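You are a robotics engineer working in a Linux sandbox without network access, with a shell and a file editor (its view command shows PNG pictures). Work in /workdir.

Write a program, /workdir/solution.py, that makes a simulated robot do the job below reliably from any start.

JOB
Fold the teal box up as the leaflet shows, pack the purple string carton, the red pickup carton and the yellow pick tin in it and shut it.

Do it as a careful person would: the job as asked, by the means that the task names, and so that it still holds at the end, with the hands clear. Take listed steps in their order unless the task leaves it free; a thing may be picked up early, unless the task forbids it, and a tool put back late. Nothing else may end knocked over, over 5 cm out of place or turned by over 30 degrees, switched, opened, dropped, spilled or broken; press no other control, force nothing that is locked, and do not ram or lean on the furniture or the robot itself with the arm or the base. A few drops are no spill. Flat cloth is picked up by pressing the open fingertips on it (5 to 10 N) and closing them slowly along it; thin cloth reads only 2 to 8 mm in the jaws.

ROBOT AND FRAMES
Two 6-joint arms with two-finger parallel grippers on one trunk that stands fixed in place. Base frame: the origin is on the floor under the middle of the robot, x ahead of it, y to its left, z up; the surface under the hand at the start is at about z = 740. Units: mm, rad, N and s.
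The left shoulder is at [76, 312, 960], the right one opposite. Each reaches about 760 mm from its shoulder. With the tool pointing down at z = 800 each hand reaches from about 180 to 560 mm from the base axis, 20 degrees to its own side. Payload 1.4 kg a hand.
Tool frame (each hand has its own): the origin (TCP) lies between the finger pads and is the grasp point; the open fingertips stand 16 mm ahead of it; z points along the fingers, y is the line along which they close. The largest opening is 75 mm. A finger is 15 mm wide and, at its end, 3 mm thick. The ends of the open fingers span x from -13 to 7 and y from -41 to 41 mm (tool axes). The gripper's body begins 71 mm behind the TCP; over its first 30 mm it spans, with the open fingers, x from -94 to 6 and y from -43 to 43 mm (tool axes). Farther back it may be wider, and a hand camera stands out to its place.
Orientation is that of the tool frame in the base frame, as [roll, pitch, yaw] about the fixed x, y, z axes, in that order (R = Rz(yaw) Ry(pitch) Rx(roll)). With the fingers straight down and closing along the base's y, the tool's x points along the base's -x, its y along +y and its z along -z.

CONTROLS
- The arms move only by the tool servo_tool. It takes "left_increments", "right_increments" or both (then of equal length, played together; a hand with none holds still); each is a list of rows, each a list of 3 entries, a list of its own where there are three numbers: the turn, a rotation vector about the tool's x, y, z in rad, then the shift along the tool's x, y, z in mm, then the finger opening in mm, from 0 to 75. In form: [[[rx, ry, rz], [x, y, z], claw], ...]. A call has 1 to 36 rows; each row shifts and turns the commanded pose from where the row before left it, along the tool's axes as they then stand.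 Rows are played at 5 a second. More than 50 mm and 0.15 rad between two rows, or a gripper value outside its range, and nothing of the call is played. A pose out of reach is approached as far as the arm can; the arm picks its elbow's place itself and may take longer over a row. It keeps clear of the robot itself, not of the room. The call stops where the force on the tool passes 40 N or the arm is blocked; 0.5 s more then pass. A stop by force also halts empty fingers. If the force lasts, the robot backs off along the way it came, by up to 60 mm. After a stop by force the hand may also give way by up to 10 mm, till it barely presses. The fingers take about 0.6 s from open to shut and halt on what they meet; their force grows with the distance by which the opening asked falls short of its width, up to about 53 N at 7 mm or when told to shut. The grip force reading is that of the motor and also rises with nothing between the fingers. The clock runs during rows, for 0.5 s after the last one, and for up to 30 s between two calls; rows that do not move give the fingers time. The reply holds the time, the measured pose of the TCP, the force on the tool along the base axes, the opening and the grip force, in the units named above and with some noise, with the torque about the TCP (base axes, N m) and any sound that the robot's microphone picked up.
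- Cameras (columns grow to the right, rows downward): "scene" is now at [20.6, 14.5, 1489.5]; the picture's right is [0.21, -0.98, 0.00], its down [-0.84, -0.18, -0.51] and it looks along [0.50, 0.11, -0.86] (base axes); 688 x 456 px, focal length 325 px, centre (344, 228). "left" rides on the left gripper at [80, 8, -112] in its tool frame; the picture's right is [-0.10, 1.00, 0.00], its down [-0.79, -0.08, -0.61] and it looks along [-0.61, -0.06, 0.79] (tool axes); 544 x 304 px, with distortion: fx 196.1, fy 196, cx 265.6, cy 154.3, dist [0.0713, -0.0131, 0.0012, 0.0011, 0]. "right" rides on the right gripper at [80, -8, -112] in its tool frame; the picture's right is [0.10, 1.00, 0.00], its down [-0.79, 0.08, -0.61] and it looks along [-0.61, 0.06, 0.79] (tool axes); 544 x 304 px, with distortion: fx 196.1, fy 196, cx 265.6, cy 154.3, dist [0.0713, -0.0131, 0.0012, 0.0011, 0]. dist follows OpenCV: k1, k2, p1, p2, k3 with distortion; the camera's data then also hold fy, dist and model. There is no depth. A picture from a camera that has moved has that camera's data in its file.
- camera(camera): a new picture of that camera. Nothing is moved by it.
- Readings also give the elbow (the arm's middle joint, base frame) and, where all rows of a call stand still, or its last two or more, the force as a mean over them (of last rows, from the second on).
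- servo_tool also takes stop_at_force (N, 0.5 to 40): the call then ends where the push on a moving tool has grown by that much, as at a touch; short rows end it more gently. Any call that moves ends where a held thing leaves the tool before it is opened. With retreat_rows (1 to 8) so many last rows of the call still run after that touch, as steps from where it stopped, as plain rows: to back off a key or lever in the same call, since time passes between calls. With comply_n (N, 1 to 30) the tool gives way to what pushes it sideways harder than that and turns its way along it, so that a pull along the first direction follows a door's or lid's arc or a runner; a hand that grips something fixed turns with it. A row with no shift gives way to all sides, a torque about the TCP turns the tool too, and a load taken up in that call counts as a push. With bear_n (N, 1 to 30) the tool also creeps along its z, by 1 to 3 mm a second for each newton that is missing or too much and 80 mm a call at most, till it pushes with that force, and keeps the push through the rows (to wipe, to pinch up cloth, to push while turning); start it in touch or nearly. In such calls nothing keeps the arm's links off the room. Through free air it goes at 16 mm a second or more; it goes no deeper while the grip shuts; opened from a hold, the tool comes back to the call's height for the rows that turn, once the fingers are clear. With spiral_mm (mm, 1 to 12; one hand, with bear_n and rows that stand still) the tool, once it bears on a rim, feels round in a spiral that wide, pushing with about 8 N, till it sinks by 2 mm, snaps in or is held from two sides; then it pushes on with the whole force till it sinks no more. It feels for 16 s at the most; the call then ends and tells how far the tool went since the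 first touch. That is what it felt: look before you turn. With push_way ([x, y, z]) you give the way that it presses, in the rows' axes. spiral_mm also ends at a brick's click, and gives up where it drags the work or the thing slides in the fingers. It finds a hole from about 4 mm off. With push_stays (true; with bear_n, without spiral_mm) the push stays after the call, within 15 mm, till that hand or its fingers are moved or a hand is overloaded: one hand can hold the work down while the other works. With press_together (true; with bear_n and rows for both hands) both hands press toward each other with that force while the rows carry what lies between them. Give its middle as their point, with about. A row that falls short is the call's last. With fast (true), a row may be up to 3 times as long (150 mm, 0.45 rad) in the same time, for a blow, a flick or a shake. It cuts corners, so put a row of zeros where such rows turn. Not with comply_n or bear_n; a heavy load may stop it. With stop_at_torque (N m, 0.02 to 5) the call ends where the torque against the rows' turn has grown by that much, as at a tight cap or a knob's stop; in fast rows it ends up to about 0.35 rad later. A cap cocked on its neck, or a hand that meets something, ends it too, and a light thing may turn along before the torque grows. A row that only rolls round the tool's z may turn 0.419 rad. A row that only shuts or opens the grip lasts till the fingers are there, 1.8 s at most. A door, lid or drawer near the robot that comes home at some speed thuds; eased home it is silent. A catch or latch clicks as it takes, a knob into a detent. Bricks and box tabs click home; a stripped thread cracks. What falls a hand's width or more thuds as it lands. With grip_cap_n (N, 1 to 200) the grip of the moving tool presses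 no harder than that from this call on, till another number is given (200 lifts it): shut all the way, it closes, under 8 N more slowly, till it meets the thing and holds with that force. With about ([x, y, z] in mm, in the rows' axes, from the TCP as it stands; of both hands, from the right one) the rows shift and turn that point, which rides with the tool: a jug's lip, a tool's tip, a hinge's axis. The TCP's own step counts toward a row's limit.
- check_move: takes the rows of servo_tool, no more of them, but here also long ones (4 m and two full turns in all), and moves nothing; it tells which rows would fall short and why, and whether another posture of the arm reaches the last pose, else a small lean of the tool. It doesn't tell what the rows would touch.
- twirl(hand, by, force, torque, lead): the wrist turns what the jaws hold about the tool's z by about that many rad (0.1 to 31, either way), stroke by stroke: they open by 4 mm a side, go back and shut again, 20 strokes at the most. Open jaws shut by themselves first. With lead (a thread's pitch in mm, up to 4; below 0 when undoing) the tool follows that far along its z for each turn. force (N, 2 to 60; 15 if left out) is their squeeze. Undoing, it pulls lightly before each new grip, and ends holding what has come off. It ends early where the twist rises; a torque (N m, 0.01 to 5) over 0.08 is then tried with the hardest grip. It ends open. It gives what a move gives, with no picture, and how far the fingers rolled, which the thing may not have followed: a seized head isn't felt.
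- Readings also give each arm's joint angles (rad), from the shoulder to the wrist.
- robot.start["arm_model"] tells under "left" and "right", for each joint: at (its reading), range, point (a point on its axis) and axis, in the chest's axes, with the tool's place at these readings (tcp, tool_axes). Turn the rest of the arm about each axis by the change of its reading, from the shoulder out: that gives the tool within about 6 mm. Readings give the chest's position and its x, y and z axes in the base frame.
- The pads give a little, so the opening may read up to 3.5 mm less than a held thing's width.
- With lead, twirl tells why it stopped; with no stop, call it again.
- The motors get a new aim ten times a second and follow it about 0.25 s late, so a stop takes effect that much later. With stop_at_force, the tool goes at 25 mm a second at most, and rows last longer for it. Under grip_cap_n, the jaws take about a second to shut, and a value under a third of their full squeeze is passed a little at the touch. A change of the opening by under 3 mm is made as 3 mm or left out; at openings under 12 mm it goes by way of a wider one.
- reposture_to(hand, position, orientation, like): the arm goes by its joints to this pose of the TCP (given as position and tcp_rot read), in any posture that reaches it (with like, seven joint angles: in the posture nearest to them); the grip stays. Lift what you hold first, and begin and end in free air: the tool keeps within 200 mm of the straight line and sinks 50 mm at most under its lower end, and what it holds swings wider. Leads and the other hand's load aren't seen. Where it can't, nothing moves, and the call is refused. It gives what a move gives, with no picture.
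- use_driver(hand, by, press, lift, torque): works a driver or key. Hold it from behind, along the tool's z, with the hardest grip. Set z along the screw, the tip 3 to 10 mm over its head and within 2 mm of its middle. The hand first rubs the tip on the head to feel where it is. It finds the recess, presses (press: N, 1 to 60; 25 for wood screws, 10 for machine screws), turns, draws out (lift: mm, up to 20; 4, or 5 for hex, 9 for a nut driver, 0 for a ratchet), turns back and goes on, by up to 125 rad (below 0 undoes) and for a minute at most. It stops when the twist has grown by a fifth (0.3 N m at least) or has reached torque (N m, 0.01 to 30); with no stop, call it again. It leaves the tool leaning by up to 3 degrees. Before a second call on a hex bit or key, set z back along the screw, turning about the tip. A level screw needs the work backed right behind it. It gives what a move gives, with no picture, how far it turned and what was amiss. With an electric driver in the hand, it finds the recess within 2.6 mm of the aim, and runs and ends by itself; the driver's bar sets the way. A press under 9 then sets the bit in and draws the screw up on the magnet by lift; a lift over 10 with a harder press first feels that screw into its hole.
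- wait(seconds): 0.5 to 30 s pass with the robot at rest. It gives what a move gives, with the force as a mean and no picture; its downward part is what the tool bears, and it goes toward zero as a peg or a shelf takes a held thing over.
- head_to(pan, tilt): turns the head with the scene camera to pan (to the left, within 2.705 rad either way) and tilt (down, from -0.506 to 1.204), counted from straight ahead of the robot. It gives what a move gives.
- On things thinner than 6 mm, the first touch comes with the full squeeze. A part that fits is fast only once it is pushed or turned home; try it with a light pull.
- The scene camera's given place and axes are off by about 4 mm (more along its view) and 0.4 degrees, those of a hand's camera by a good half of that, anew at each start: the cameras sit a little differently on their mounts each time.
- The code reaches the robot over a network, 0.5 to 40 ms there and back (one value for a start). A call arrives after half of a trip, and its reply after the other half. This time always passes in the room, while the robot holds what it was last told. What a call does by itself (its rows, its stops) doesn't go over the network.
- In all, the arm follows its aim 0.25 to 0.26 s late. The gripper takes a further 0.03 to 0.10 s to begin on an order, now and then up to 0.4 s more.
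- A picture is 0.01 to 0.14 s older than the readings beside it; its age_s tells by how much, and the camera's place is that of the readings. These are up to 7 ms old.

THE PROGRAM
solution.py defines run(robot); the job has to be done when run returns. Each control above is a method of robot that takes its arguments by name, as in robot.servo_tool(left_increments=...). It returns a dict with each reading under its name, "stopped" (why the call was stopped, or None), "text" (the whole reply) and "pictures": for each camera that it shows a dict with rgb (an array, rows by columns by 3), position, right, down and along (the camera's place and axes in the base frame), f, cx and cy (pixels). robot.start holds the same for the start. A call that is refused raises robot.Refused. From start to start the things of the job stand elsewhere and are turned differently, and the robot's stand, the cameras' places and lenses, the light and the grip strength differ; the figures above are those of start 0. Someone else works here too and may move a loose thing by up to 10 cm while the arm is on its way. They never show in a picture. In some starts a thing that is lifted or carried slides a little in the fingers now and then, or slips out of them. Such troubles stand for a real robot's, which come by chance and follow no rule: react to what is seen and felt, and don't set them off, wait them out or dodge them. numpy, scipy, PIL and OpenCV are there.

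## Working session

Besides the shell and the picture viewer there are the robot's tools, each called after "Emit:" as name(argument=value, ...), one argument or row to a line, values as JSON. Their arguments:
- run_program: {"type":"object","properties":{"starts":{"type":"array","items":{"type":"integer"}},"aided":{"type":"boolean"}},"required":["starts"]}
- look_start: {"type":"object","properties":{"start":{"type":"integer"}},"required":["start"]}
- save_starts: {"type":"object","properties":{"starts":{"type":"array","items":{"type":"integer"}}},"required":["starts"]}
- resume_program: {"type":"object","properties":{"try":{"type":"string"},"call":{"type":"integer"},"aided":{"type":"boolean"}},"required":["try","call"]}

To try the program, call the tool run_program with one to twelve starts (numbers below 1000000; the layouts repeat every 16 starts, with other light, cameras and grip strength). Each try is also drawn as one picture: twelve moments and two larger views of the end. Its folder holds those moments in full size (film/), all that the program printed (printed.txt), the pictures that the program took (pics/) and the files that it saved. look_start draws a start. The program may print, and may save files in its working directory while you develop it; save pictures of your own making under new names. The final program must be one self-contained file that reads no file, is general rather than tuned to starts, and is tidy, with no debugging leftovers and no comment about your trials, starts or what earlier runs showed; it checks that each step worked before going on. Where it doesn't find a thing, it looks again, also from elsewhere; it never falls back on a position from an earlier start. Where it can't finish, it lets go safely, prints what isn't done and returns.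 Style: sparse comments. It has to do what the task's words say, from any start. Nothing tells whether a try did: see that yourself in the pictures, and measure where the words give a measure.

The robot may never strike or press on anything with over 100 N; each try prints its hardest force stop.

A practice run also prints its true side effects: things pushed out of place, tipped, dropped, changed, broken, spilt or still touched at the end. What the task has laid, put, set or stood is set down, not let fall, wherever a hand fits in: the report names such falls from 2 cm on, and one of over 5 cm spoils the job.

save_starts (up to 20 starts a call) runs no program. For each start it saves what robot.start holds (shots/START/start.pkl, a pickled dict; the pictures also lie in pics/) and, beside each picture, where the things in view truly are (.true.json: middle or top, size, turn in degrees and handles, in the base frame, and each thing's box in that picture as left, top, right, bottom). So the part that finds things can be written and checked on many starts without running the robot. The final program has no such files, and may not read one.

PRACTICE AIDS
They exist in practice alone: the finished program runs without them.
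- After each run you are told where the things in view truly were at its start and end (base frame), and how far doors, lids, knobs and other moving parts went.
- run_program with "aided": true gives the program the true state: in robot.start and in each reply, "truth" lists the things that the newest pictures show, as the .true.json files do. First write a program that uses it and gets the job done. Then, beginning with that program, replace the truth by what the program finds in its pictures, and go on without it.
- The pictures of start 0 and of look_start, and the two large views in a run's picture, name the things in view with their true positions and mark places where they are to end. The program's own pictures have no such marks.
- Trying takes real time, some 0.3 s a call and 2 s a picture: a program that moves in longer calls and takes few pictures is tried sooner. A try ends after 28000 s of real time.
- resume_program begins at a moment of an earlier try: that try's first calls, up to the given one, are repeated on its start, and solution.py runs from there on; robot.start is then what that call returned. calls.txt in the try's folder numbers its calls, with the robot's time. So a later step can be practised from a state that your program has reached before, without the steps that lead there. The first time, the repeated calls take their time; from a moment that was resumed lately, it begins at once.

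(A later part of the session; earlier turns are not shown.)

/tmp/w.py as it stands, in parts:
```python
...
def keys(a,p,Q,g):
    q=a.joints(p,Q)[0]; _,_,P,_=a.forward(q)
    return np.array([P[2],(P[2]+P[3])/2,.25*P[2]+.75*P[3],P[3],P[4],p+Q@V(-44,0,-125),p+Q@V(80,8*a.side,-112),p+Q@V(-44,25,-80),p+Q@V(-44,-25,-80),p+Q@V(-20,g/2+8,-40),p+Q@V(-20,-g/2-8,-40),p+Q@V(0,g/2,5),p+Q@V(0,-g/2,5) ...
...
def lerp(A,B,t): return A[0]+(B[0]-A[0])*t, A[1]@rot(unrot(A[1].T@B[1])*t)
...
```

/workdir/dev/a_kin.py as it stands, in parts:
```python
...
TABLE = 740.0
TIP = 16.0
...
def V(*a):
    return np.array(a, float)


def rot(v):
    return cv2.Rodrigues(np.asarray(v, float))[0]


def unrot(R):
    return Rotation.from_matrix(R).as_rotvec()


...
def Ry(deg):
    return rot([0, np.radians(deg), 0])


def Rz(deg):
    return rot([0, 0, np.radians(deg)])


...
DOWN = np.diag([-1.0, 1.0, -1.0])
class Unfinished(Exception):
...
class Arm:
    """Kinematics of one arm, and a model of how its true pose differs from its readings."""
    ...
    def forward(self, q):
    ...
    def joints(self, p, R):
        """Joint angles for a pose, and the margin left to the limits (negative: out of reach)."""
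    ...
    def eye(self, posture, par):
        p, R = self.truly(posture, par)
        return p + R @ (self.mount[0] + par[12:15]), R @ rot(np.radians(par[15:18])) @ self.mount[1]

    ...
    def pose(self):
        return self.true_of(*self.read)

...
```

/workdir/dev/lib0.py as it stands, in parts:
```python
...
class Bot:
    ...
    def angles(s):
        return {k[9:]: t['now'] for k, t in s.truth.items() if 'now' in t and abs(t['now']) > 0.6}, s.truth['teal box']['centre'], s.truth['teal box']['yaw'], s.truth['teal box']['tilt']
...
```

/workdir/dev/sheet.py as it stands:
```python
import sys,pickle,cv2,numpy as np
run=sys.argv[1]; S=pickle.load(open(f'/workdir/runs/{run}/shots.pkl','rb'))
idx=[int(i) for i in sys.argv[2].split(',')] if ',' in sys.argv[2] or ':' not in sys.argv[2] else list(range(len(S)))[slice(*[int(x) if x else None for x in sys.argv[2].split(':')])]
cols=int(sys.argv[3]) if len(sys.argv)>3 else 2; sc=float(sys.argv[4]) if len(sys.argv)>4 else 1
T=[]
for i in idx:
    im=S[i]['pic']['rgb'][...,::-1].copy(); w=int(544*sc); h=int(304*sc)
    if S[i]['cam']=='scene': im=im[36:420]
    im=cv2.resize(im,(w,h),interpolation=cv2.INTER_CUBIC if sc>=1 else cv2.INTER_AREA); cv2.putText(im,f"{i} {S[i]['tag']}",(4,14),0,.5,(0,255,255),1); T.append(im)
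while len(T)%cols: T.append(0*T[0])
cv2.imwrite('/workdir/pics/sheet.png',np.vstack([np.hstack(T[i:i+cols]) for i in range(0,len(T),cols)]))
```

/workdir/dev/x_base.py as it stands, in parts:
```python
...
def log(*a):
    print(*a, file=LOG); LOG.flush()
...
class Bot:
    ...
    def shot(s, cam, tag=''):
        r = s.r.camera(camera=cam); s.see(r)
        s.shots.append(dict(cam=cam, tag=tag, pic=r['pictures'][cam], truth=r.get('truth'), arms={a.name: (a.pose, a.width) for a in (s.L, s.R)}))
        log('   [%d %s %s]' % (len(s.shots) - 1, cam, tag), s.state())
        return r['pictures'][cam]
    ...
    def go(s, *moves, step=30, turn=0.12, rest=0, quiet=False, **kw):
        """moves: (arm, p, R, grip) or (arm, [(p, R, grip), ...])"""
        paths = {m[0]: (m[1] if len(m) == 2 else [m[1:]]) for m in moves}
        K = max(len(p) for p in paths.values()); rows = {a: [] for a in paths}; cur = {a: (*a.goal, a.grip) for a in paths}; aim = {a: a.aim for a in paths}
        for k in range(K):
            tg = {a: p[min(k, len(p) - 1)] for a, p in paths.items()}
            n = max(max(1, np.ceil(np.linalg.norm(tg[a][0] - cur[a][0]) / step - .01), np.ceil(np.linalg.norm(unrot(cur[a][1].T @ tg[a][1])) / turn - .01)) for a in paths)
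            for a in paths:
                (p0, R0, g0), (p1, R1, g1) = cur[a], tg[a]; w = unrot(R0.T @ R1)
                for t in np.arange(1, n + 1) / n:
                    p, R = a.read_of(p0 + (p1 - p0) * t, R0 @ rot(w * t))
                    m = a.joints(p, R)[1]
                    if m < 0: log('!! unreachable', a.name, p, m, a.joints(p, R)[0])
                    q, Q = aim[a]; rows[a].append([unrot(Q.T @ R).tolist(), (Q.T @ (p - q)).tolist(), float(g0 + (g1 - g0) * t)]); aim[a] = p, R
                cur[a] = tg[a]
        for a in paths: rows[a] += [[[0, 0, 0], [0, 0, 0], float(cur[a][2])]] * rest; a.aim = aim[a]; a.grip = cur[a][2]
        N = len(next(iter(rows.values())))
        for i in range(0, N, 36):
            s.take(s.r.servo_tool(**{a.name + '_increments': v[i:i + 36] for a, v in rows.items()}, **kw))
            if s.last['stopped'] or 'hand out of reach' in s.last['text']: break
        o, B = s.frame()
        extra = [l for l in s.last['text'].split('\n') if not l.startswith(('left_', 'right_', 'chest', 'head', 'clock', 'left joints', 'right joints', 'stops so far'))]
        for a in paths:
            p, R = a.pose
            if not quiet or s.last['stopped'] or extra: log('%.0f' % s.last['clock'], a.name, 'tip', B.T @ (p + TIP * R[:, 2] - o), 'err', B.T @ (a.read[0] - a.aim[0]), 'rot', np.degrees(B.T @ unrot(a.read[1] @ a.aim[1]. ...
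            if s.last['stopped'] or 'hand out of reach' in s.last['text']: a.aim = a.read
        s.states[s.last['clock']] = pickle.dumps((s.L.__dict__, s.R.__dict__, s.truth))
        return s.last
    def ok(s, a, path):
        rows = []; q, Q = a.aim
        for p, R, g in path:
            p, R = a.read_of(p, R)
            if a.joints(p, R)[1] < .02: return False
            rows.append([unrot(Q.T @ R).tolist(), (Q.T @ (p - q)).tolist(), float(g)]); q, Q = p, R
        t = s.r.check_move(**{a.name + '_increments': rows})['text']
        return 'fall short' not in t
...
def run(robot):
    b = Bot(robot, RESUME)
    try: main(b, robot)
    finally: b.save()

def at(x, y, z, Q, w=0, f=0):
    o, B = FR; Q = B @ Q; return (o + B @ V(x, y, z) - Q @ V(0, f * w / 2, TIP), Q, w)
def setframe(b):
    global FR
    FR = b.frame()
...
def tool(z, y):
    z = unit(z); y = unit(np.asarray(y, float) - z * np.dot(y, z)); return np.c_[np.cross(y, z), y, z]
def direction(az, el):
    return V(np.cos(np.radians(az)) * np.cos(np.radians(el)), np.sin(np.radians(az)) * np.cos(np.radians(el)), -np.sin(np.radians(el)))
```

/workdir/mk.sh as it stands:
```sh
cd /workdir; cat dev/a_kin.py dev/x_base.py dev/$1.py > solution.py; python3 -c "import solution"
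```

```bash
cd /workdir; head -n 9 /tmp/u.py > /tmp/w.py; cat >> /tmp/w.py <<'E'
G=[0,1,1,2,3,4,5,6,6,7,7,8,8]
K=[];y=[];K2=[];y2=[]
for k,A,T,g,txt in D:
    if k=='body': K.append([keys(R,*lerp(A,T,t),g) for t in (.7,.85,1)]); y.append(-1 if 'short' in txt else 1)
    elif 'body' not in txt: K2.append([keys(a,*T[i],g) for i,a in enumerate((L,R))]); y2.append(-1 if 'short' in txt else 1)
K,y,K2,y2=map(np.array,(K,y,K2,y2))
def sd(K,x):
    r=x[:9][G]; Y=K.copy(); Y[...,1]=abs(Y[...,1])
    def box(xx,yy,z0,z1):
        lo,hi=V(-100,-1,z0),V(xx,yy,z1)
        d=np.maximum(lo-Y,Y-hi); return np.linalg.norm(np.maximum(d,0),axis=-1)+np.minimum(d.max(-1),0)
    d1=box(*x[9:13]); d2=np.hypot(Y[...,0],Y[...,1])-x[13]
    d3=np.hypot(np.hypot(Y[...,0]-60,Y[...,1]-300),np.maximum(0,np.maximum(Y[...,2]-x[14],x[16]-Y[...,2])))-x[15]; d3[...,:2]=999
    return np.stack([d1,d2,d3],-1)-r[:,None]
x0=V(45,40,40,40,40,35,33,20,10, 110,350,850,900,70,960,55,850)
best=None
rng=np.random.default_rng(0)
for i in range(10):
    s=least_squares(lambda x:np.r_[np.logaddexp(0,-y*sd(K,x).min((1,2,3))/5),(x-x0)*np.r_[[.03]*9,[.002]*8]],x0+rng.normal(size=17)*np.r_[[3]*9,[30]*8],loss='soft_l1',max_nfev=50)
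    if best is None or s.cost<best.cost: best=s
x=best.x; print(x); e=sd(K,x); m=e.min((1,2,3)); print((m*y>0).mean(),np.percentile(m[y<0],[90,98,100]),np.percentile(m[y>0],[0,2,10]))
print(np.bincount(e[y<0].min(1).reshape((y<0).sum(),-1).argmin(1),minlength=39).reshape(13,3).T)
def s2(K,r): r=r[G]; return (np.linalg.norm(K[:,0,:,None]-K[:,1,None],axis=-1)-r[:,None]-r).min((1,2))
s=least_squares(lambda r:np.r_[np.logaddexp(0,-y2*s2(K2,r)/5),(r-x0[:9])*.03],x0[:9],loss='soft_l1'); m=s2(K2,s.x); print(s.x,(m*y2>0).mean(),np.percentile(m[y2<0],[90,98,100]),np.percentile(m[y2>0],[0,2,10]))
E
sed -i '9a def lerp(A,B,t): return A[0]+(B[0]-A[0])*t, A[1]@rot(unrot(A[1].T@B[1])*t)' /tmp/w.py; python3 /tmp/w.py 2>&1 | tail -12
```

```text
[ 40.2  12.   18.4  23.2  37.2  15.8  26.1  -5.8   0.1 165.7 436.6 757.8 867.2  22.7 977.7  60.5 805.9]
0.9428571428571428 [-5.4  5.  25.9] [-18.2  -7.1   4.2]
[[ 0  0  1  3 11 28 95 69 28  3  2 49 11]
 [ 0  0  0  1  1  0  1  1  0  0  0  0  0]
 [ 0  0  0  0  1  7 51  7  8  0  0  2  1]]
[45.   1.3  1.3 58.3 20.1  9.5 15.1  7.1 11. ] 0.8424962852897474 [ 9.  29.5 40.1] [-82.1 -27.1  -1.6]
```

```bash
cd /workdir
cat >> dev/x_base.py <<'E'
def body_gap(a, p, Q, g=75):
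    P = a.forward(a.joints(p, Q)[0])[2]
    Y = np.vstack([P[3], P[4], p + np.array([[-44, 0, -125], [80, 8 * a.side, -112], [-44, 25, -80], [-44, -25, -80], [-20, g / 2 + 8, -40], [-20, -g / 2 - 8, -40], [0, g / 2, 5], [0, -g / 2, 5]]) @ Q.T])
    Y[:, 1] = abs(Y[:, 1]); d = np.maximum(V(-100, -1, 758) - Y, Y - V(166, 437, 867))
    d1 = np.linalg.norm(np.maximum(d, 0), axis=1) + np.minimum(d.max(1), 0)
    d2 = np.hypot(np.hypot(Y[:, 0] - 60, Y[:, 1] - 300), np.maximum(0, Y[:, 2] - 978)) - 60
    return (np.minimum(d1, d2) - V(23, 37, 16, 26, 26, 26, -5, -5, 0, 0)).min()
def margin(a, p, Q, g=75):
    return min(a.joints(p, Q)[1], body_gap(a, p, Q, g) / 100)
E
cat > dev/off.py <<'E'
import sys,os,pickle,re; os.chdir('/tmp')
exec(open('/workdir/dev/a_kin.py').read()+open('/workdir/dev/x_base.py').read())
st=pickle.load(open('/workdir/shots/1/start.pkl','rb')); R=Arm('right',st); L=Arm('left',st)
E
cat > /tmp/t.py <<'E'
exec(open('/workdir/dev/off.py').read())
def grip(s,phi,gam,cam):
    c,n=np.cos(np.radians(phi)),np.sin(np.radians(phi)); u=V(s*c,0,n); z=-u*np.cos(np.radians(gam))+V(0,1,0)*np.sin(np.radians(gam))
    Q=tool(z,V(-s*n,0,c))
    return Q if Q[1,0]*cam>0 else Q@Rz(180)
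for name,a,s,cam,gs in(('R far',R,1,-1,(0,20,35)),('L far',L,1,1,(0,-20,-35)),('L near',L,-1,1,(0,-20,-35)),('R near',R,-1,-1,(0,20,35))):
  for phi in (45,60,110):
    t=''
    for y in (-50,-150,-250,-330):
      for g in gs:
        Q=grip(s,phi,g,cam); ok=[x for x in range(180,700,10) if margin(a,V(x,y,745)+Q@V(0,0,-16)+(V(0,0,25) if phi<90 else 0),Q)>.05]
        t+=' %3d-%3d'%(ok[0],ok[-1]) if ok else '    -   '
      t+=' |'
    print('%-6s'%name,'%3d'%phi,t)
E
python3 /tmp/t.py
```

```text
R far   45  190-250 200-320 200-370 | 190-290 200-330 200-350 | 190-310 200-320 200-320 | 190-320 200-300 200-290 |
R far   60  200-340 200-400 200-450 | 200-380 200-420 200-440 | 200-410 200-420 200-420 | 200-420 200-400 200-380 |
R far  110  260-580 260-630 260-650 | 260-640 260-660 260-670 | 260-660 270-670 260-670 | 270-670 260-670 390-650 |
L far   45     -    200-290 200-360 |    -    200-220 200-300 |    -       -    200-210 |    -       -       -    |
L far   60  200-260 200-360 200-410 |    -    200-270 200-350 |    -       -    200-250 |    -       -       -    |
L far  110  260-500 260-580 260-610 | 260-340 260-490 260-550 |    -    260-310 260-430 |    -       -       -    |
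L near  45  330-600 330-670 330-690 | 330-450 330-580 330-630 |    -    330-420 330-520 |    -       -    330-350 |
L near  60  270-540 280-620 280-650 | 270-380 280-530 280-580 |    -    280-360 280-470 |    -       -    280-290 |
L near 110  210-320 210-400 210-450 |    -    210-310 210-390 |    -       -    210-280 |    -       -       -    |
R near  45  330-680 330-690 330-690 | 330-690 330-690 340-690 | 330-690 370-690 350-690 | 360-690 350-690 420-690 |
R near  60  270-630 280-670 280-690 | 270-680 280-690 300-690 | 270-690 310-690 300-690 | 300-690 280-690 410-690 |
R near 110  210-400 210-460 210-490 | 210-450 210-490 210-500 | 210-480 210-490 210-490 | 210-490 210-480 220-460 |
```

```bash
cd /workdir
cat >> dev/a_kin.py <<'E'

# ---------------------------------------------------------------- the box

CARD = 3.2
# panel: parent, a point of its crease on the flat blank, the way it runs from there
CREASES = {
    'far': ('base', (101.5, 0), (1, 0)), 'near': ('base', (-101.5, 0), (-1, 0)),
    'far front ear': ('far', (101.5, 88.2), (0, 1)), 'near front ear': ('near', (-101.5, 88.2), (0, 1)),
    'far back ear': ('far', (101.5, -88.2), (0, -1)), 'near back ear': ('near', (-101.5, -88.2), (0, -1)),
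    'front': ('base', (0, 91.5), (0, 1)), 'top': ('front', (0, 144.6), (0, 1)), 'inner': ('top', (0, 151.4), (0, 1)),
    'back': ('base', (0, -91.5), (0, -1)), 'lid': ('back', (0, -144.9), (0, -1)), 'flap': ('lid', (0, -317), (0, -1)),
    'far wing': ('lid', (96.8, -230), (1, 0)), 'near wing': ('lid', (-96.8, -230), (-1, 0))}


class Box:
    """The blank: the pose of its base and the angles of its creases, in degrees."""

    def __init__(self, o, B, angles=None):
        self.o, self.B = o, B
        self.angles = dict(angles or dict.fromkeys(CREASES, 0.0))

    def but(self, angles=(), o=None, B=None):
        return Box(self.o if o is None else o, self.B if B is None else B, {**self.angles, **dict(angles)})

    def frame(self, panel):
        """Where the flat blank's coordinates of this panel are now."""
        if panel == 'base':
            return self.o, self.B
        parent, point, way = CREASES[panel]
        o, B = self.frame(parent)
        point, Q = V(*point, CARD / 2), rot(V(way[1], -way[0], 0) * np.radians(self.angles[panel]))
        return o + B @ (point - Q @ point), B @ Q

    def point(self, panel, x, y, z=CARD / 2):
        o, B = self.frame(panel)
        return o + B @ V(x, y, z)
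E
cat >> dev/x_base.py <<'E'
NAMES = {'far': 'left side', 'near': 'right side', 'far front ear': 'left front ear', 'near front ear': 'right front ear', 'far back ear': 'left back ear', 'near back ear': 'right back ear', 'front': 'front wall', 'top': 'wall top', 'inner': 'inner wall', 'back': 'back wall', 'lid': 'lid', 'flap': 'lid flap', 'far wing': 'left lid wing', 'near wing': 'right lid wing'}
MID = {'base': (0, 0), 'far': (128.2, 0), 'near': (-128.2, 0), 'far front ear': (128.8, 118), 'near front ear': (-128.8, 118), 'far back ear': (128.8, -118), 'near back ear': (-128.8, -118), 'front': (0, 118), 'top': (0, 148), 'inner': (0, 177.5), 'back': (0, -118.2), 'lid': (0, -231), 'flap': (0, -339.5), 'far wing': (119.3, -234), 'near wing': (-119.3, -234)}
def true_box(truth, fresh=None):
    ang = {k: truth.get('teal box ' + n, {}).get('now', 0.) for k, n in NAMES.items()}
    m = Box(V(0, 0, 0), np.eye(3), ang); A = []; P = []
    for k in MID:
        n = 'teal box' if k == 'base' else 'teal box ' + NAMES[k]; c = k; ok = n in truth and (fresh is None or n in fresh)
        while c != 'base':
            ok &= fresh is None or 'teal box ' + NAMES[c] in fresh; c = CREASES[c][0]
        if ok and 'wing' not in k: A.append(m.point(k, *MID[k])); P.append(truth[n]['centre'])
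    A, P = np.array(A).reshape(-1, 3), np.array(P).reshape(-1, 3); t = truth['teal box']
    if len(A) >= 4 and t['tilt'] > 0:
        B = Rotation.align_vectors(P - P.mean(0), A - A.mean(0))[0].as_matrix(); return Box(P.mean(0) - B @ A.mean(0), B, ang)
    return Box(V(*t['centre'][:2], TABLE), Rz(t['yaw'] - 180), ang)
def tip(p, Q, w=0, f=0):
    return p - Q @ V(0, f * w / 2, TIP), Q, w
def grip(box, panel, r, h=0, lean=0, w=0, camera=None, f=0, off=0):
    """tool pose with the tips r from the crease, h along it, in the panel's plane, pointing at the crease"""
    _, pt, way = CREASES[panel]; o, B = box.frame(panel); u = V(*way, 0); al = np.abs(V(way[1], way[0], 0))
    Q = tool(B @ (-u * np.cos(np.radians(lean)) + al * np.sin(np.radians(lean))), B[:, 2])
    if Q[:, 0] @ camera < 0: Q = Q @ Rz(180)
    f = f * np.sign(Q[:, 1] @ B[:, 2])
    return tip(o + B @ (V(*pt, CARD / 2 + off) + u * r + al * h), Q, w, f)
E
cat > dev/e8.py <<'E'
RESUME = '014_start1'
def main(b, robot):
    setframe(b); L, R = b.L, b.R; o, B = FR; xe = 294
    H = Rz(20) @ DOWN
    Q = tool(direction(-90, 50), V(0, 0, -1)); f = 1
    log(Q, margin(L, *at(10, 178, 3, Q, 75, f)), margin(L, *at(10, 178, 3, Q @ Rz(180), 75, f * -1)))
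    b.go((R, [at(-146, -30, 100, H, 0), at(-146, -30, 15, H, 0)]), (L, [at(10, 225, 150, Q, 75, f)]), rest=2, quiet=True)
    b.go((R, [at(-146, -30, -9, H, 0)]), rest=2, step=2); b.shot('left', 'tipped')
    b.go((L, [at(10, 235, 60, Q, 75, f), at(10, 212, 25, Q, 75, f), at(10, 178, 2, Q, 75, f)]), rest=2, step=8, quiet=True)
    b.go((R, [at(-146, -30, 15, H, 0)]), rest=0, step=3, quiet=True)
    b.go((R, [at(-146, -100, 150, H, 0)]), rest=0, quiet=True); b.shot('left', 'down')
    b.go((L, [at(10, 178 - 25 * t, 2, Q, 75 * (1 - t), f) for t in np.linspace(.1, 1, 10)]), rest=4); b.shot('left', 'pinched'); b.shot('scene')
    box = true_box(b.truth); log(box.o, box.angles['inner'], 'tip in inner', box.frame('inner')[1].T @ (L.pose[0] + TIP * L.pose[1][:, 2] - box.frame('inner')[0]))
    # turn the blank square to the table's edge, pull it out and roll it over the edge
    p0, Q0 = L.goal; rel = box.B.T @ (p0 - box.o), box.B.T @ Q0
    def held(xc, psi, lift=0):
        o = V(xe, box.o[1], TABLE) + Ry(-psi) @ V(xc - xe, 0, 0); B = Ry(-psi)
        return o + B @ rel[0] + V(0, 0, lift), B @ rel[1], 0
    b.go((R, V(330, -420, 980), Rz(60) @ DOWN, 75), (L, [held(box.o[0], 0, 10), held(370, 0, 10)]), step=10, rest=1); b.shot('scene', 'pulled')
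    b.go((L, [held(370, psi, 3) for psi in (10, 20, 30, 40)]), step=10, rest=2); b.shot('scene', 'rolled'); b.shot('left')
    box = true_box(b.truth); log(box.o, np.degrees(unrot(box.B)))
E
sh mk.sh e8
```

```text
(no output)
```

Emit:
resume_program(
  try="014_start1",
  call=36,
  aided=true,
)

```text
start 1: the program ran to its end; ended at 92 s after 15 calls; force stops 0; side effects: order box inner is still touched; picture: runs/019_start1/film.png
truly, at the start (base frame, mm): teal box middle [424.0, -125.0, 741.0], turned -177.0 degrees; purple string carton middle [483.0, 184.0, 750.0], turned -95.0 degrees; teal box inside top [424.0, -127.0, 743.0], turned -177.0 degrees; red pickup carton middle [396.0, 186.0, 753.0], turned -102.0 degrees; yellow pick tin middle [656.0, 148.0, 749.0], turned -2.0 degrees; teal box right side middle [296.0, -132.0, 741.0], turned to -0.0 degrees (shut 90.0, open 0.0); teal box right front ear middle [290.0, -14.0, 741.0], turned to -0.0 degrees (shut 90.0, open 0.0); teal box right back ear middle [302.0, -249.0, 741.0], turned to 0.0 degrees (shut 90.0, open 0.0); teal box front wall middle [418.0, -7.0, 741.0], turned to -0.0 degrees (shut 90.0, open 0.0); teal box wall top middle [416.0, 23.0, 741.0], turned to -0.0 degrees (shut 90.0, open 0.0); teal box inner wall middle [415.0, 52.0, 741.0], turned to -0.0 degrees (shut 90.0, open 0.0); teal box back wall middle [430.0, -243.0, 741.0], turned to -0.0 degrees (shut 90.0, open 0.0); caddy middle [500.0, 440.0, 756.0], turned -90.0 degrees; teal box right lid wing middle [318.0, -366.0, 741.0], turned to 0.0 degrees (shut 90.0, open 0.0); teal box left side middle [552.0, -118.0, 741.0], turned to 0.0 degrees (shut 90.0, open 0.0); teal box left front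 ear middle [546.0, -1.0, 741.0], turned to -0.0 degrees (shut 90.0, open 0.0)
truly, at the end (base frame, mm): teal box middle [369.0, -149.0, 790.0], turned -174.0 degrees; purple string carton middle [483.0, 184.0, 750.0], turned -95.0 degrees; teal box inside top [368.0, -151.0, 791.0], turned -174.0 degrees; red pickup carton middle [396.0, 186.0, 753.0], turned -102.0 degrees; yellow pick tin middle [656.0, 148.0, 749.0], turned -2.0 degrees; teal box inner wall middle [346.0, 20.0, 799.0], turned to 32.4 degrees (shut 90.0, open 0.0); teal box wall top middle [358.0, -2.0, 784.0], turned to 12.3 degrees (shut 90.0, open 0.0); teal box front wall middle [361.0, -31.0, 784.0], turned to 0.4 degrees (shut 90.0, open 0.0); teal box left front ear middle [466.0, -22.0, 857.0], turned to 0.1 degrees (shut 90.0, open 0.0); teal box right front ear middle [256.0, -42.0, 711.0], turned to 0.1 degrees (shut 90.0, open 0.0); teal box lid middle [384.0, -380.0, 800.0], turned to -0.0 degrees (shut 90.0, open 0.0); teal box left lid wing middle [481.0, -374.0, 867.0], turned to 0.1 degrees (shut 90.0, open 0.0); teal box lid flap middle [391.0, -488.0, 805.0], turned to 0.0 degrees (shut 90.0, open 0.0); teal box left side middle [474.0, -139.0, 863.0], turned to 0.1 degrees (shut 90.0, open 0.0); teal box right side middle [264.0, -160.0, 717.0], turned to 0.0 degrees (shut 90.0, open 0.0); teal box back wall middle [376.0, -267.0, 795.0], turned to -0.0 degrees (shut 90.0, open 0.0)
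truly, parts that move: teal box right side turns from 90 (shut) to 0 (open) degrees: -0 at the start, -4.8 to -0 on the way, 0 at the end; teal box right front ear turns from 90 (shut) to 0 (open) degrees: -0 at the start, -0 to 0.1 on the way, 0.1 at the end; teal box right back ear turns from 90 (shut) to 0 (open) degrees: 0 at the start, 0 to 2.9 on the way, 1.1 at the end; teal box front wall turns from 90 (shut) to 0 (open) degrees: -0 at the start, -0.2 to 3.5 on the way, 0.4 at the end; teal box wall top turns from 90 (shut) to 0 (open) degrees: -0 at the start, -0 to 14.2 on the way, 12.3 at the end; teal box inner wall turns from 90 (shut) to 0 (open) degrees: -0 at the start, -0 to 32.4 on the way, 32.4 at the end; teal box back wall turns from 90 (shut) to 0 (open) degrees: -0 at the start, -0.8 to 2.3 on the way, -0 at the end; teal box right lid wing turns from 90 (shut) to 0 (open) degrees: 0 at the start, 0 to 0.2 on the way, 0.2 at the end
```

```bash
cd /workdir; r=$(ls runs | tail -1); cut -c1-200 runs/$r/log.txt; python3 dev/sheet.py $r 1: 3 .9
```

```text
[[-1.  -0.   0. ]
 [-0.   0.8 -0.6]
 [ 0.  -0.6 -0.8]] 0.9088876340458325 -0.4377763979916969
70 right tip [-144.2  -29.    -1.6] err [1.8 1.  7.4] rot [-0.1 -0.1 -0. ] F [ 0.1 -0.4  7.3] w 0.0  
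   [0 left tipped] bw=-0.8 rs=-4.4 box [415.0, -125.0, 786.0] -177.0 tilt 20
   [1 left down] bw=2.3 fw=3.5 iw=1.1 l=1.2 rbe=2.8 rs=-1.4 wt=1.4 box [422.0, -125.0, 749.0] -177.0 tilt 4
83 left tip [ 14.1 145.   17.7] err [ 1.9 -7.2 15.3] rot [-2.7 -0.  -0.8] F [-0.9  0.9  4.8] w 4.7  
   [2 left pinched] iw=25.4 rbe=1.2 wt=14.2 box [423.0, -153.0, 742.0] -178.0 tilt 0
   [3 scene ] iw=25.4 rbe=1.2 wt=14.2 box [423.0, -153.0, 742.0] -178.0 tilt 0
[ 423. -153.  740.] 25.4 tip in inner [ 11.5 177.6  -1.3]
90 right tip [-102.3 -263.2  224.2] err [-0.1  0.4  0.2] rot [-0.1 -0.3 -0. ] F [-1.   0.  -1.3] w 74.7  
90 left tip [-30.  175.7  20.7] err [ 7.  -6.1  8.5] rot [-2.6 -0.2  0.4] F [ 2.6 -0.2  0.1] w 4.3  
   [4 scene pulled] fw=1.9 iw=27.3 rbe=1.1 wt=11.9 box [384.0, -150.0, 742.0] -178.0 tilt 0
92 left tip [-22.3 173.2  64. ] err [-2.5 -5.2  4.4] rot [-2.2  1.8 -0.4] F [0.8 0.2 0.5] w 4.3  
   [5 scene rolled] iw=32.4 rbe=1.1? wt=12.3 box [369.0, -149.0, 790.0] -174.0 tilt 35
   [6 left ] iw=32.4 rbe=1.1? wt=12.3 box [369.0, -149.0, 790.0] -174.0 tilt 35
[ 373.6 -147.4  780.4] [  0.3 -22.    5.4]
```

View /workdir/pics/sheet.png

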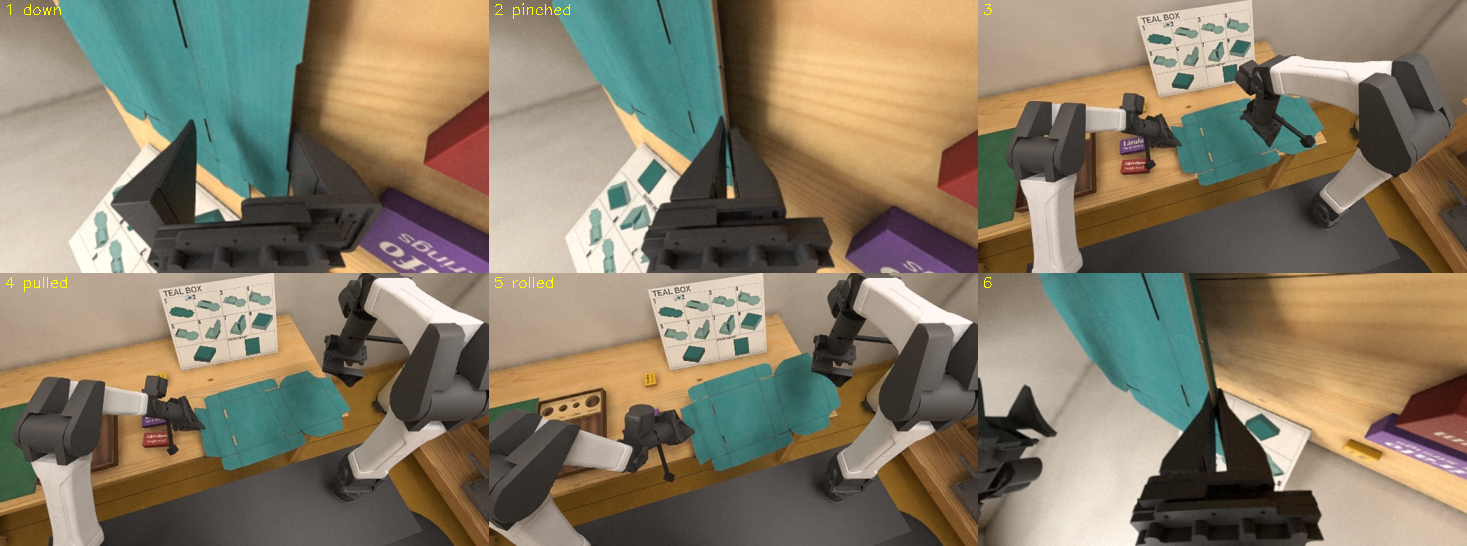

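```bash
cd /workdir; tail -3 runs/019_start1/calls.txt | cut -c1-60; cat >> dev/x_base.py <<'E'
def worst(a, path):
    return min(margin(a, *p) for p in path)
def carried(a, box):
    p, Q = a.goal; rel = box.B.T @ (p - box.o), box.B.T @ Q
    return lambda m, lift=0: (m.o + m.B @ rel[0] + V(0, 0, lift), m.B @ rel[1], 0)
def where(a, box, panel):
    o, B = box.frame(panel); p, Q = a.pose; return B.T @ (p + TIP * Q[:, 2] - o), np.degrees(np.arcsin(B[:, 2] @ Q[:, 2]))
def now(b, cam='scene', tag=''):
    b.shot(cam, tag); return true_box(b.truth, b.fresh)
E
cat > dev/e8.py <<'E'
RESUME = '019_start1'
def main(b, robot):
    setframe(b); L, R = b.L, b.R; xe = 294
    box = now(b); log(box.o, np.degrees(unrot(box.B)))
    hold = carried(L, box); psi0 = np.degrees(np.arcsin(box.B[2, 0]))
    def rolled(psi, phi):
        Q = Ry(psi0 - psi); e = V(xe, 0, TABLE); m = box.but({'far': phi - psi}, e + Q @ (box.o - e), Q @ box.B)
        if psi == 0: m.o[2] = TABLE; m.B = Rz(np.degrees(np.arctan2(m.B[1, 0], m.B[0, 0])))
        return m
    b.go((L, [hold(rolled(45, 45))]), rest=2); box = now(b); hold = carried(L, box); psi0 = np.degrees(np.arcsin(box.B[2, 0])); log(box.o, np.degrees(unrot(box.B)))
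    cam = V(0, -1, 0); lean = 15; h = -15; phi = 72
    edge = box.point('far', 155, h)
    Q = grip(rolled(psi0, phi), 'far', 0, h, lean, camera=cam)[1]; f = -np.sign(Q[:, 1] @ box.B[:, 2]); out = Q[:, 1] * f
    over = [tip(edge + out * 12 + Q[:, 2] * d, Q, 75, f) for d in (-60, -10, 42)]
    log('margin', worst(R, over))
    b.go((R, over), rest=1); b.shot('right', 'over')
    b.go((R, [tip(edge + out * 2 + Q[:, 2] * 42, Q, w, f) for w in (65, 55, 45, 35, 25, 15, 5, 0)]), rest=4)
    m = now(b, 'scene', 'pinched'); log(where(R, m, 'far')); r = where(R, m, 'far')[0][0] - 101.5
    S = [rolled(psi0 * (1 - t), phi + (90 - phi) * t) for t in np.linspace(.1, 1, 10)]
    P = [grip(m, 'far', r, h, lean, camera=cam) for m in S]; log('margin', worst(R, P))
    b.go((L, [hold(m) for m in S]), (R, P), rest=2); m = now(b, 'scene', 'down'); log(where(R, m, 'far'))
    def pose(a, w=0, dz=0):
        p, Q, w = grip(m.but({'far': a}), 'far', r, h, lean, w, cam); return p + V(0, 0, dz), Q, w
    for top in (90, 100, 110, 120):
        b.go((R, [pose(a, 0, -4) for a in np.linspace(top - 20, top, 5)]), rest=3); log(where(R, now(b, 'right', 'at %d' % top), 'far'))
        b.go((R, [pose(top - 8), pose(top - 16), pose(top - 16, 40)]), rest=3, quiet=True); m = now(b, 'right', 'released')
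        if top < 120: b.go((R, [pose(top - 16, 0)]), rest=4, quiet=True)
    robot.wait(seconds=20); b.shot('right', 'later')
E
sh mk.sh e8
```

```text
49 92.2 s servo_tool
50 92.2 s camera
51 92.2 s camera
```

Emit:
resume_program(
  try="019_start1",
  call=49,
  aided=true,
)

```text
start 1: the program ran to its end; ended at 144 s after 30 calls; force stops 0; side effects: order box inner is still touched; picture: runs/020_start1/film.png
truly, at the start (base frame, mm): teal box middle [424.0, -125.0, 741.0], turned -177.0 degrees; purple string carton middle [483.0, 184.0, 750.0], turned -95.0 degrees; teal box inside top [424.0, -127.0, 743.0], turned -177.0 degrees; red pickup carton middle [396.0, 186.0, 753.0], turned -102.0 degrees; yellow pick tin middle [656.0, 148.0, 749.0], turned -2.0 degrees; teal box right side middle [296.0, -132.0, 741.0], turned to -0.0 degrees (shut 90.0, open 0.0); teal box right front ear middle [290.0, -14.0, 741.0], turned to -0.0 degrees (shut 90.0, open 0.0); teal box right back ear middle [302.0, -249.0, 741.0], turned to 0.0 degrees (shut 90.0, open 0.0); teal box front wall middle [418.0, -7.0, 741.0], turned to -0.0 degrees (shut 90.0, open 0.0); teal box wall top middle [416.0, 23.0, 741.0], turned to -0.0 degrees (shut 90.0, open 0.0); teal box inner wall middle [415.0, 52.0, 741.0], turned to -0.0 degrees (shut 90.0, open 0.0); teal box back wall middle [430.0, -243.0, 741.0], turned to -0.0 degrees (shut 90.0, open 0.0); caddy middle [500.0, 440.0, 756.0], turned -90.0 degrees; teal box right lid wing middle [318.0, -366.0, 741.0], turned to 0.0 degrees (shut 90.0, open 0.0); teal box left side middle [552.0, -118.0, 741.0], turned to 0.0 degrees (shut 90.0, open 0.0); teal box left front ear middle [546.0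, -1.0, 741.0], turned to -0.0 degrees (shut 90.0, open 0.0)
truly, at the end (base frame, mm): teal box middle [343.0, -150.0, 779.0], turned 177.0 degrees; purple string carton middle [483.0, 184.0, 750.0], turned -95.0 degrees; teal box inside top [342.0, -151.0, 780.0], turned 177.0 degrees; yellow pick tin middle [656.0, 148.0, 749.0], turned -2.0 degrees; teal box inner wall middle [333.0, 19.0, 802.0], turned to 32.2 degrees (shut 90.0, open 0.0); teal box wall top middle [345.0, -2.0, 786.0], turned to 10.8 degrees (shut 90.0, open 0.0); teal box left side middle [442.0, -155.0, 860.0], turned to -1.2 degrees (shut 90.0, open 0.0); teal box front wall middle [346.0, -31.0, 783.0], turned to 3.9 degrees (shut 90.0, open 0.0); teal box left back ear middle [438.0, -272.0, 857.0], turned to 0.7 degrees (shut 90.0, open 0.0); teal box back wall middle [340.0, -268.0, 775.0], turned to 0.0 degrees (shut 90.0, open 0.0); teal box left front ear middle [446.0, -38.0, 864.0], turned to 0.1 degrees (shut 90.0, open 0.0); teal box right front ear middle [249.0, -27.0, 699.0], turned to 0.1 degrees (shut 90.0, open 0.0); teal box left lid wing middle [426.0, -389.0, 848.0], turned to 0.1 degrees (shut 90.0, open 0.0); teal box right side middle [245.0, -144.0, 696.0], turned to -0.0 degrees (shut 90.0, open 0.0); teal box lid middle [336.0, -381.0, 772.0], turned to -0.0 degrees (shut 90.0, open 0.0); teal box right back ear middle [241.0, -262.0, 693.0], turned to 0.8 degrees (shut 90.0, open 0.0)
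truly, parts that move: teal box right side turns from 90 (shut) to 0 (open) degrees: -0 at the start, -4.8 to -0 on the way, -0 at the end; teal box right front ear turns from 90 (shut) to 0 (open) degrees: -0 at the start, -0 to 0.1 on the way, 0.1 at the end; teal box right back ear turns from 90 (shut) to 0 (open) degrees: 0 at the start, 0 to 2.9 on the way, 0.8 at the end; teal box front wall turns from 90 (shut) to 0 (open) degrees: -0 at the start, -0.2 to 5.8 on the way, 3.9 at the end; teal box wall top turns from 90 (shut) to 0 (open) degrees: -0 at the start, -0 to 14.2 on the way, 10.8 at the end; teal box inner wall turns from 90 (shut) to 0 (open) degrees: -0 at the start, -0 to 32.4 on the way, 32.2 at the end; teal box back wall turns from 90 (shut) to 0 (open) degrees: -0 at the start, -0.8 to 2.3 on the way, 0 at the end; teal box right lid wing turns from 90 (shut) to 0 (open) degrees: 0 at the start, 0 to 0.2 on the way, 0.2 at the end
```

```bash
cd /workdir; r=$(ls runs | tail -1); cut -c1-200 runs/$r/log.txt; python3 dev/sheet.py $r 1:7 3 .9
```

```text
   [0 scene ] iw=32.4 rbe=1.1? wt=12.3 box [369.0, -149.0, 790.0] -174.0 tilt 35
[ 369.7 -149.4  788.3] [ -1.4 -34.8   4.4]
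94 left tip [ -8.4 173.9  73.6] err [-4.2 -4.1  3.5] rot [-2.   1.6 -0.7] F [-0.3  0.7  1.5] w 4.3  
   [1 scene ] fw=1.6 iw=32.4 lbe=1.1 rbe=1.1? wt=11.7 box [358.0, -149.0, 801.0] -173.0 tilt 45
[ 359.2 -149.3  800.1] [ -1.8 -45.3   4.4]
margin -0.5500877235623931
!! unreachable right [ 410.2 -270.1  984.5] -0.06402790866896657 [ 0.1  0.5  1.2  1.6  1.5 -1.2]
!! unreachable right [ 423.8 -244.3  985.4] -0.15073411494218947 [ 0.2  0.6  1.   1.7  1.4 -1.2]
!! unreachable right [ 437.2 -218.6  986.4] -0.27324723024135933 [ 0.2  0.8  0.7  1.8  1.4 -1.2]
!! unreachable right [ 450.7 -192.9  987.4] -0.5276532851736415 [ 0.3  1.   0.2  2.1  1.4 -1.2]
!! unreachable right [ 464.3 -167.3  987.9] -0.5262712369509246 [ 0.3  1.1  0.2  2.1  1.3 -1.3]
!! unreachable right [ 456.2 -162.4  965. ] -0.4899288912852451 [ 0.3  1.1  0.2  2.   1.3 -1.2]
!! unreachable right [ 448.3 -157.5  941.9] -0.28513598799697126 [ 0.4  1.   0.6  1.8  1.3 -1.2]
!! unreachable right [ 440.1 -152.4  917.6] -0.10487606239822123 [ 0.4  0.9  0.8  1.6  1.3 -1.2]
95 right tip [  23.1 -143.7  229.3] err [ -50.3 -140.7   90.1] rot [ -9.1  -6.8 -14.9] F [-3.2 -0.  -1.8] w 74.7  ['right hand out of reach, approached as far as the arm can: row 6 (row 6: joint 4 at 
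   [2 right over] fw=1.6 iw=32.4 lbe=1.1 rbe=1.1? wt=11.6 box [358.0, -149.0, 801.0] -173.0 tilt 45
!! unreachable right [ 441.3 -146.9  890.3] -0.0014232220682113272 [ 0.4  0.9  0.9  1.5  1.3 -1.2]
!! unreachable right [ 446.1 -146.7  888.8] -0.01913610013883682 [ 0.4  0.9  0.9  1.6  1.3 -1.2]
!! unreachable right [ 450.8 -146.5  887.3] -0.038739177721979434 [ 0.4  0.9  0.8  1.6  1.3 -1.2]
!! unreachable right [ 455.6 -146.2  885.9] -0.06071863689932444 [ 0.4  1.   0.8  1.6  1.3 -1.2]
!! unreachable right [ 457.9 -146.1  885.1] -0.072820315045655 [ 0.4  1.   0.7  1.6  1.3 -1.2]
98 right tip [ 86.4  -1.2 141.3] err [-12.1   5.3   9.1] rot [ 0.6 -1.6 -0.9] F [-6.8 -1.1 -0.1] w 15.2  ['right hand out of reach, approached as far as the arm can: row 11 (row 11: joint 4 at its end
   [3 scene pinched] fw=5.8 iw=31.6 lbe=0.8 ls=-6.6 rbe=1.1? wt=10.9 box [353.0, -146.0, 788.0] -178.0 tilt 41
(array([128.9,   2.5,  14.6]), np.float64(-37.69729696577685))
margin -0.08887804550214318
!! unreachable right [ 449.1 -156.9  902.2] -0.017986702854272618 [ 0.4  0.9  0.9  1.6  1.3 -1.2]
99 left tip [ -2.3 167.5  68.6] err [-45.1  -4.5  58.5] rot [ -4.7 -39.    1.9] F [-1.5  0.2  2.4] w 2.2  ['right hand out of reach, approached as far as the arm can: row 1 (row 1: joint 4 at its end 
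99 right tip [ 94.3  -3.1 140.1] err [-33.9  11.4 108.8] rot [-2.9 16.2 -1.3] F [-1.5  0.5  1.6] w 0.0  ['right hand out of reach, approached as far as the arm can: row 1 (row 1: joint 4 at its end (1
   [4 scene down] fw=4.3 iw=32.1 lbe=0.8 ls=-1.2 rbe=1.1? wt=10.7 box [345.0, -149.0, 779.0] 178.0 tilt 40
(array([143. ,   8. ,  14.2]), np.float64(-33.96851703396669))
102 right tip [ 54.8 -21.3 118.6] err [-4.9 -4.8 -2.3] rot [-1.1  1.6  0. ] F [ 2.1  0.8 -0.1] w 0.0  
   [5 right at 90] fw=4.1 iw=32.2 lbe=0.8 ls=-1.2 rbe=0.8 wt=10.8 box [344.0, -149.0, 779.0] 177.0 tilt 40
(array([ 93.3, -19.6,  27.3]), np.float64(-75.81334441346581))
   [6 right released] fw=4.0 iw=32.2 lbe=0.8 ls=-1.2 rbe=0.8 wt=10.8 box [344.0, -149.0, 779.0] 177.0 tilt 40
108 right tip [ 53.2 -21.2 118.4] err [-3.8 -5.3  1.2] rot [-0.6  1.3  0. ] F [0.7 0.  0.8] w 0.0  
   [7 right at 100] fw=4.0 iw=32.2 lbe=0.8 ls=-1.2 rbe=0.8 wt=10.8 box [344.0, -149.0, 779.0] 177.0 tilt 40
(array([ 91.1, -20. ,  29. ]), np.float64(-72.49054841785554))
   [8 right released] fw=4.0 iw=32.2 lbe=0.8 ls=-1.2 rbe=0.8 wt=10.8 box [344.0, -149.0, 779.0] 177.0 tilt 40
115 right tip [ 49.4 -20.9 113. ] err [-4.4 -4.6 -0.2] rot [-0.5  1.3  0.2] F [0.4 0.3 1.2] w 0.0  
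   [9 right at 110] fw=4.0 iw=32.2 lbe=0.8 ls=-1.2 rbe=0.8 wt=10.8 box [344.0, -149.0, 779.0] 177.0 tilt 40
(array([ 85.1, -19.7,  26.7]), np.float64(-65.54560689623655))
   [10 right released] fw=4.0 iw=32.2 lbe=0.8 ls=-1.2 rbe=0.8 wt=10.8 box [344.0, -149.0, 779.0] 177.0 tilt 40
!! unreachable right [ 372.  -171.7  861.6] -0.012291059443025443 [ 0.7  0.5  2.9 -1.5  2.  -1.2]
121 right tip [ 46.8 -19.9 107.6] err [-4.7 -3.5 -1.1] rot [-0.7  1.5  0.2] F [ 0.3 -0.1  0.9] w 0.0  
   [11 right at 120] fw=3.9 iw=32.2 lbe=0.7 ls=-1.2 rbe=0.8 wt=10.8 box [344.0, -150.0, 779.0] 177.0 tilt 40
(array([ 79.9, -18.5,  24. ]), np.float64(-57.258544160860104))
   [12 right released] fw=3.9 iw=32.2 lbe=0.7 ls=-1.2 rbe=0.8 wt=10.8 box [344.0, -150.0, 779.0] 177.0 tilt 40
   [13 right later] fw=3.9 iw=32.2 lbe=0.7 ls=-1.2 rbe=0.8 wt=10.8 box [343.0, -150.0, 779.0] 177.0 tilt 40
```

View /workdir/pics/sheet.png

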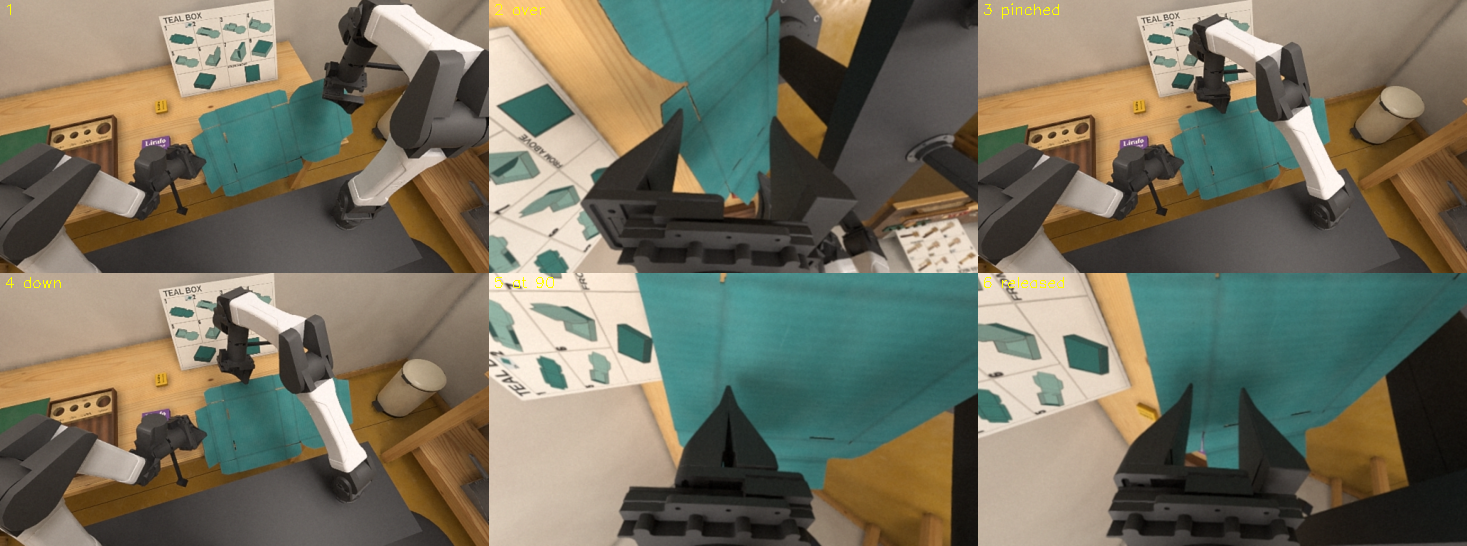

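```bash
cd /workdir; python3 - <<'E'
s=open('dev/x_base.py').read()
s=s.replace("if m < 0: log('!! unreachable', a.name, p, m, a.joints(p, R)[0])","if m < 0: log('!! unreachable', a.name, p, m, a.joints(p, R)[0]); raise Unfinished")
s=s.replace("    try: main(b, robot)\n","    try: main(b, robot)\n    except Unfinished as e: log('UNFINISHED', e)\n")
s=s.replace("""        s.states[s.last['clock']] = pickle""","""        if 'hand out of reach' in s.last['text']: raise Unfinished
        s.states[s.last['clock']] = pickle""")
s=s.replace("(s.last['stopped'] or '')[:90], extra or '')","(s.last['stopped'] or '')[:90], str(extra or '')[:200])")
open('dev/x_base.py','w').write(s)
E
cat > /tmp/t.py <<'E'
exec(open('/workdir/dev/off.py').read())
for xe,xc in((195,330),(245,330),(295,340),(335,375)):
  for y in (-90,-280):
    t=''
    for psi in (15,25,35,45):
      for lean in (15,35,50):
        best=None
        for phi in range(90,30,-3):
            B=Ry(-psi); box=Box(V(xe,y,740)+B@V(xc-xe,0,0),B); h=-30
            Q=grip(box.but({'far':phi-psi}),'far',0,h,lean,camera=V(0,-1,0))[1]; f=-np.sign(Q[:,1]@B[:,2]); e=box.point('far',155,h)
            if worst(R,[tip(e+Q[:,2]*40,Q,w,f) for w in (75,0)]+[tip(e+Q[:,1]*f*10,Q,75,f)])>.06: best=phi-psi
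        t+=' %4s'%best
      t+=' |'
    print(xe,y,t)
E
python3 /tmp/t.py
```

```text
195 -90    57   51   45 |   50   44   38 |   43   34   28 |   33   27   21 |
195 -280    57   60   66 |   50   53 None |   43   49 None |   39   42 None |
245 -90    57   51   45 |   47   41   35 |   40   31   28 |   30   24   18 |
245 -280    57   60   63 |   50   53   56 |   40   43 None |   33   36 None |
295 -90    57   51   45 |   47   41   38 |   40   31   28 |   30   21   18 |
295 -280    57   60   66 |   47   50   56 |   40   43 None |   30   33 None |
335 -90    66   60   54 |   56   47   44 |   43   37   31 |   33   27   21 |
335 -280    63   63   69 |   53   56   62 |   43   46   52 |   33   36 None |
```

```bash
cd /workdir; cat >> dev/x_base.py <<'E'
def dense(path, n=3):
    return [path[0]] + [(a[0] + (c[0] - a[0]) * t, a[1] @ rot(unrot(a[1].T @ c[1]) * t), c[2]) for a, c in zip(path, path[1:]) for t in np.arange(1, n + 1) / n]
E
cat > dev/e8.py <<'E'
RESUME = '019_start1'
def main(b, robot):
    setframe(b); L, R = b.L, b.R; xe = 294
    box = now(b); hold = carried(L, box)
    def rolled(psi, xc, phi=None):
        return box.but({'far': 0 if phi is None else phi - psi}, V(xe, box.o[1], TABLE) + Ry(-psi) @ V(xc - xe, 0, 0), Ry(-psi))
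    b.go((L, [hold(rolled(38, 350), 2)]), rest=2, step=10); box = now(b); hold = carried(L, box); psi0 = np.degrees(np.arcsin(box.B[2, 0])); log(box.o, np.degrees(unrot(box.B)))
    cam = V(0, -1, 0); lean = 30; h = -25
    edge = box.point('far', 155, h)
    def near(phi, gap, d, w):
        Q = grip(box.but({'far': phi - psi0}), 'far', 0, h, lean, camera=cam)[1]; f = -np.sign(Q[:, 1] @ box.B[:, 2])
        return tip(edge + Q[:, 1] * f * gap + Q[:, 2] * d, Q, w, f)
    for phi in range(66, 95, 2):
        over = [near(phi + 25, -60, -40, 75), near(phi + 22, 10, -15, 75), near(phi + 8, 10, 10, 75), near(phi, 8, 42, 75)]
        shut = [near(phi, 2, 42, w) for w in (65, 55, 45, 35, 25, 15, 5, 0)]
        if worst(R, dense([(*R.goal, 75)] + over + shut)) > .06: break
    else: raise Unfinished('no grip')
    log('phi', phi)
    b.go((R, over), rest=1); b.shot('right', 'over')
    b.go((R, shut), rest=4)
    m = now(b, 'scene', 'pinched'); log(where(R, m, 'far')); r = where(R, m, 'far')[0][0] - 101.5
    if not 3 < R.width < 7: raise Unfinished('missed')
    S = [rolled(psi0 * (1 - t), 350 + 30 * t, phi + (90 - phi) * t) for t in np.linspace(.1, 1, 10)]
    P = [grip(m, 'far', r, h, lean, camera=cam) for m in S]; log('margin', worst(R, P))
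    b.go((L, [hold(m) for m in S]), (R, P), rest=2); m = now(b, 'scene', 'down'); log(where(R, m, 'far'))
    def pose(a, w=0, dz=0):
        p, Q, w = grip(m.but({'far': a}), 'far', r, h, lean, w, cam); return p + V(0, 0, dz), Q, w
    for top in (90, 100, 110, 120):
        b.go((R, [pose(a, 0, -4) for a in np.linspace(top - 20, top, 5)]), rest=3); log(where(R, now(b, 'right', 'at %d' % top), 'far'))
        b.go((R, [pose(top - 8), pose(top - 16), pose(top - 16, 40)]), rest=3, quiet=True); m = now(b, 'right', 'released')
        if top < 120: b.go((R, [pose(top - 16, 0)]), rest=4, quiet=True)
    robot.wait(seconds=20); b.shot('right', 'later')
E
sh mk.sh e8
```

```text
(no output)
```

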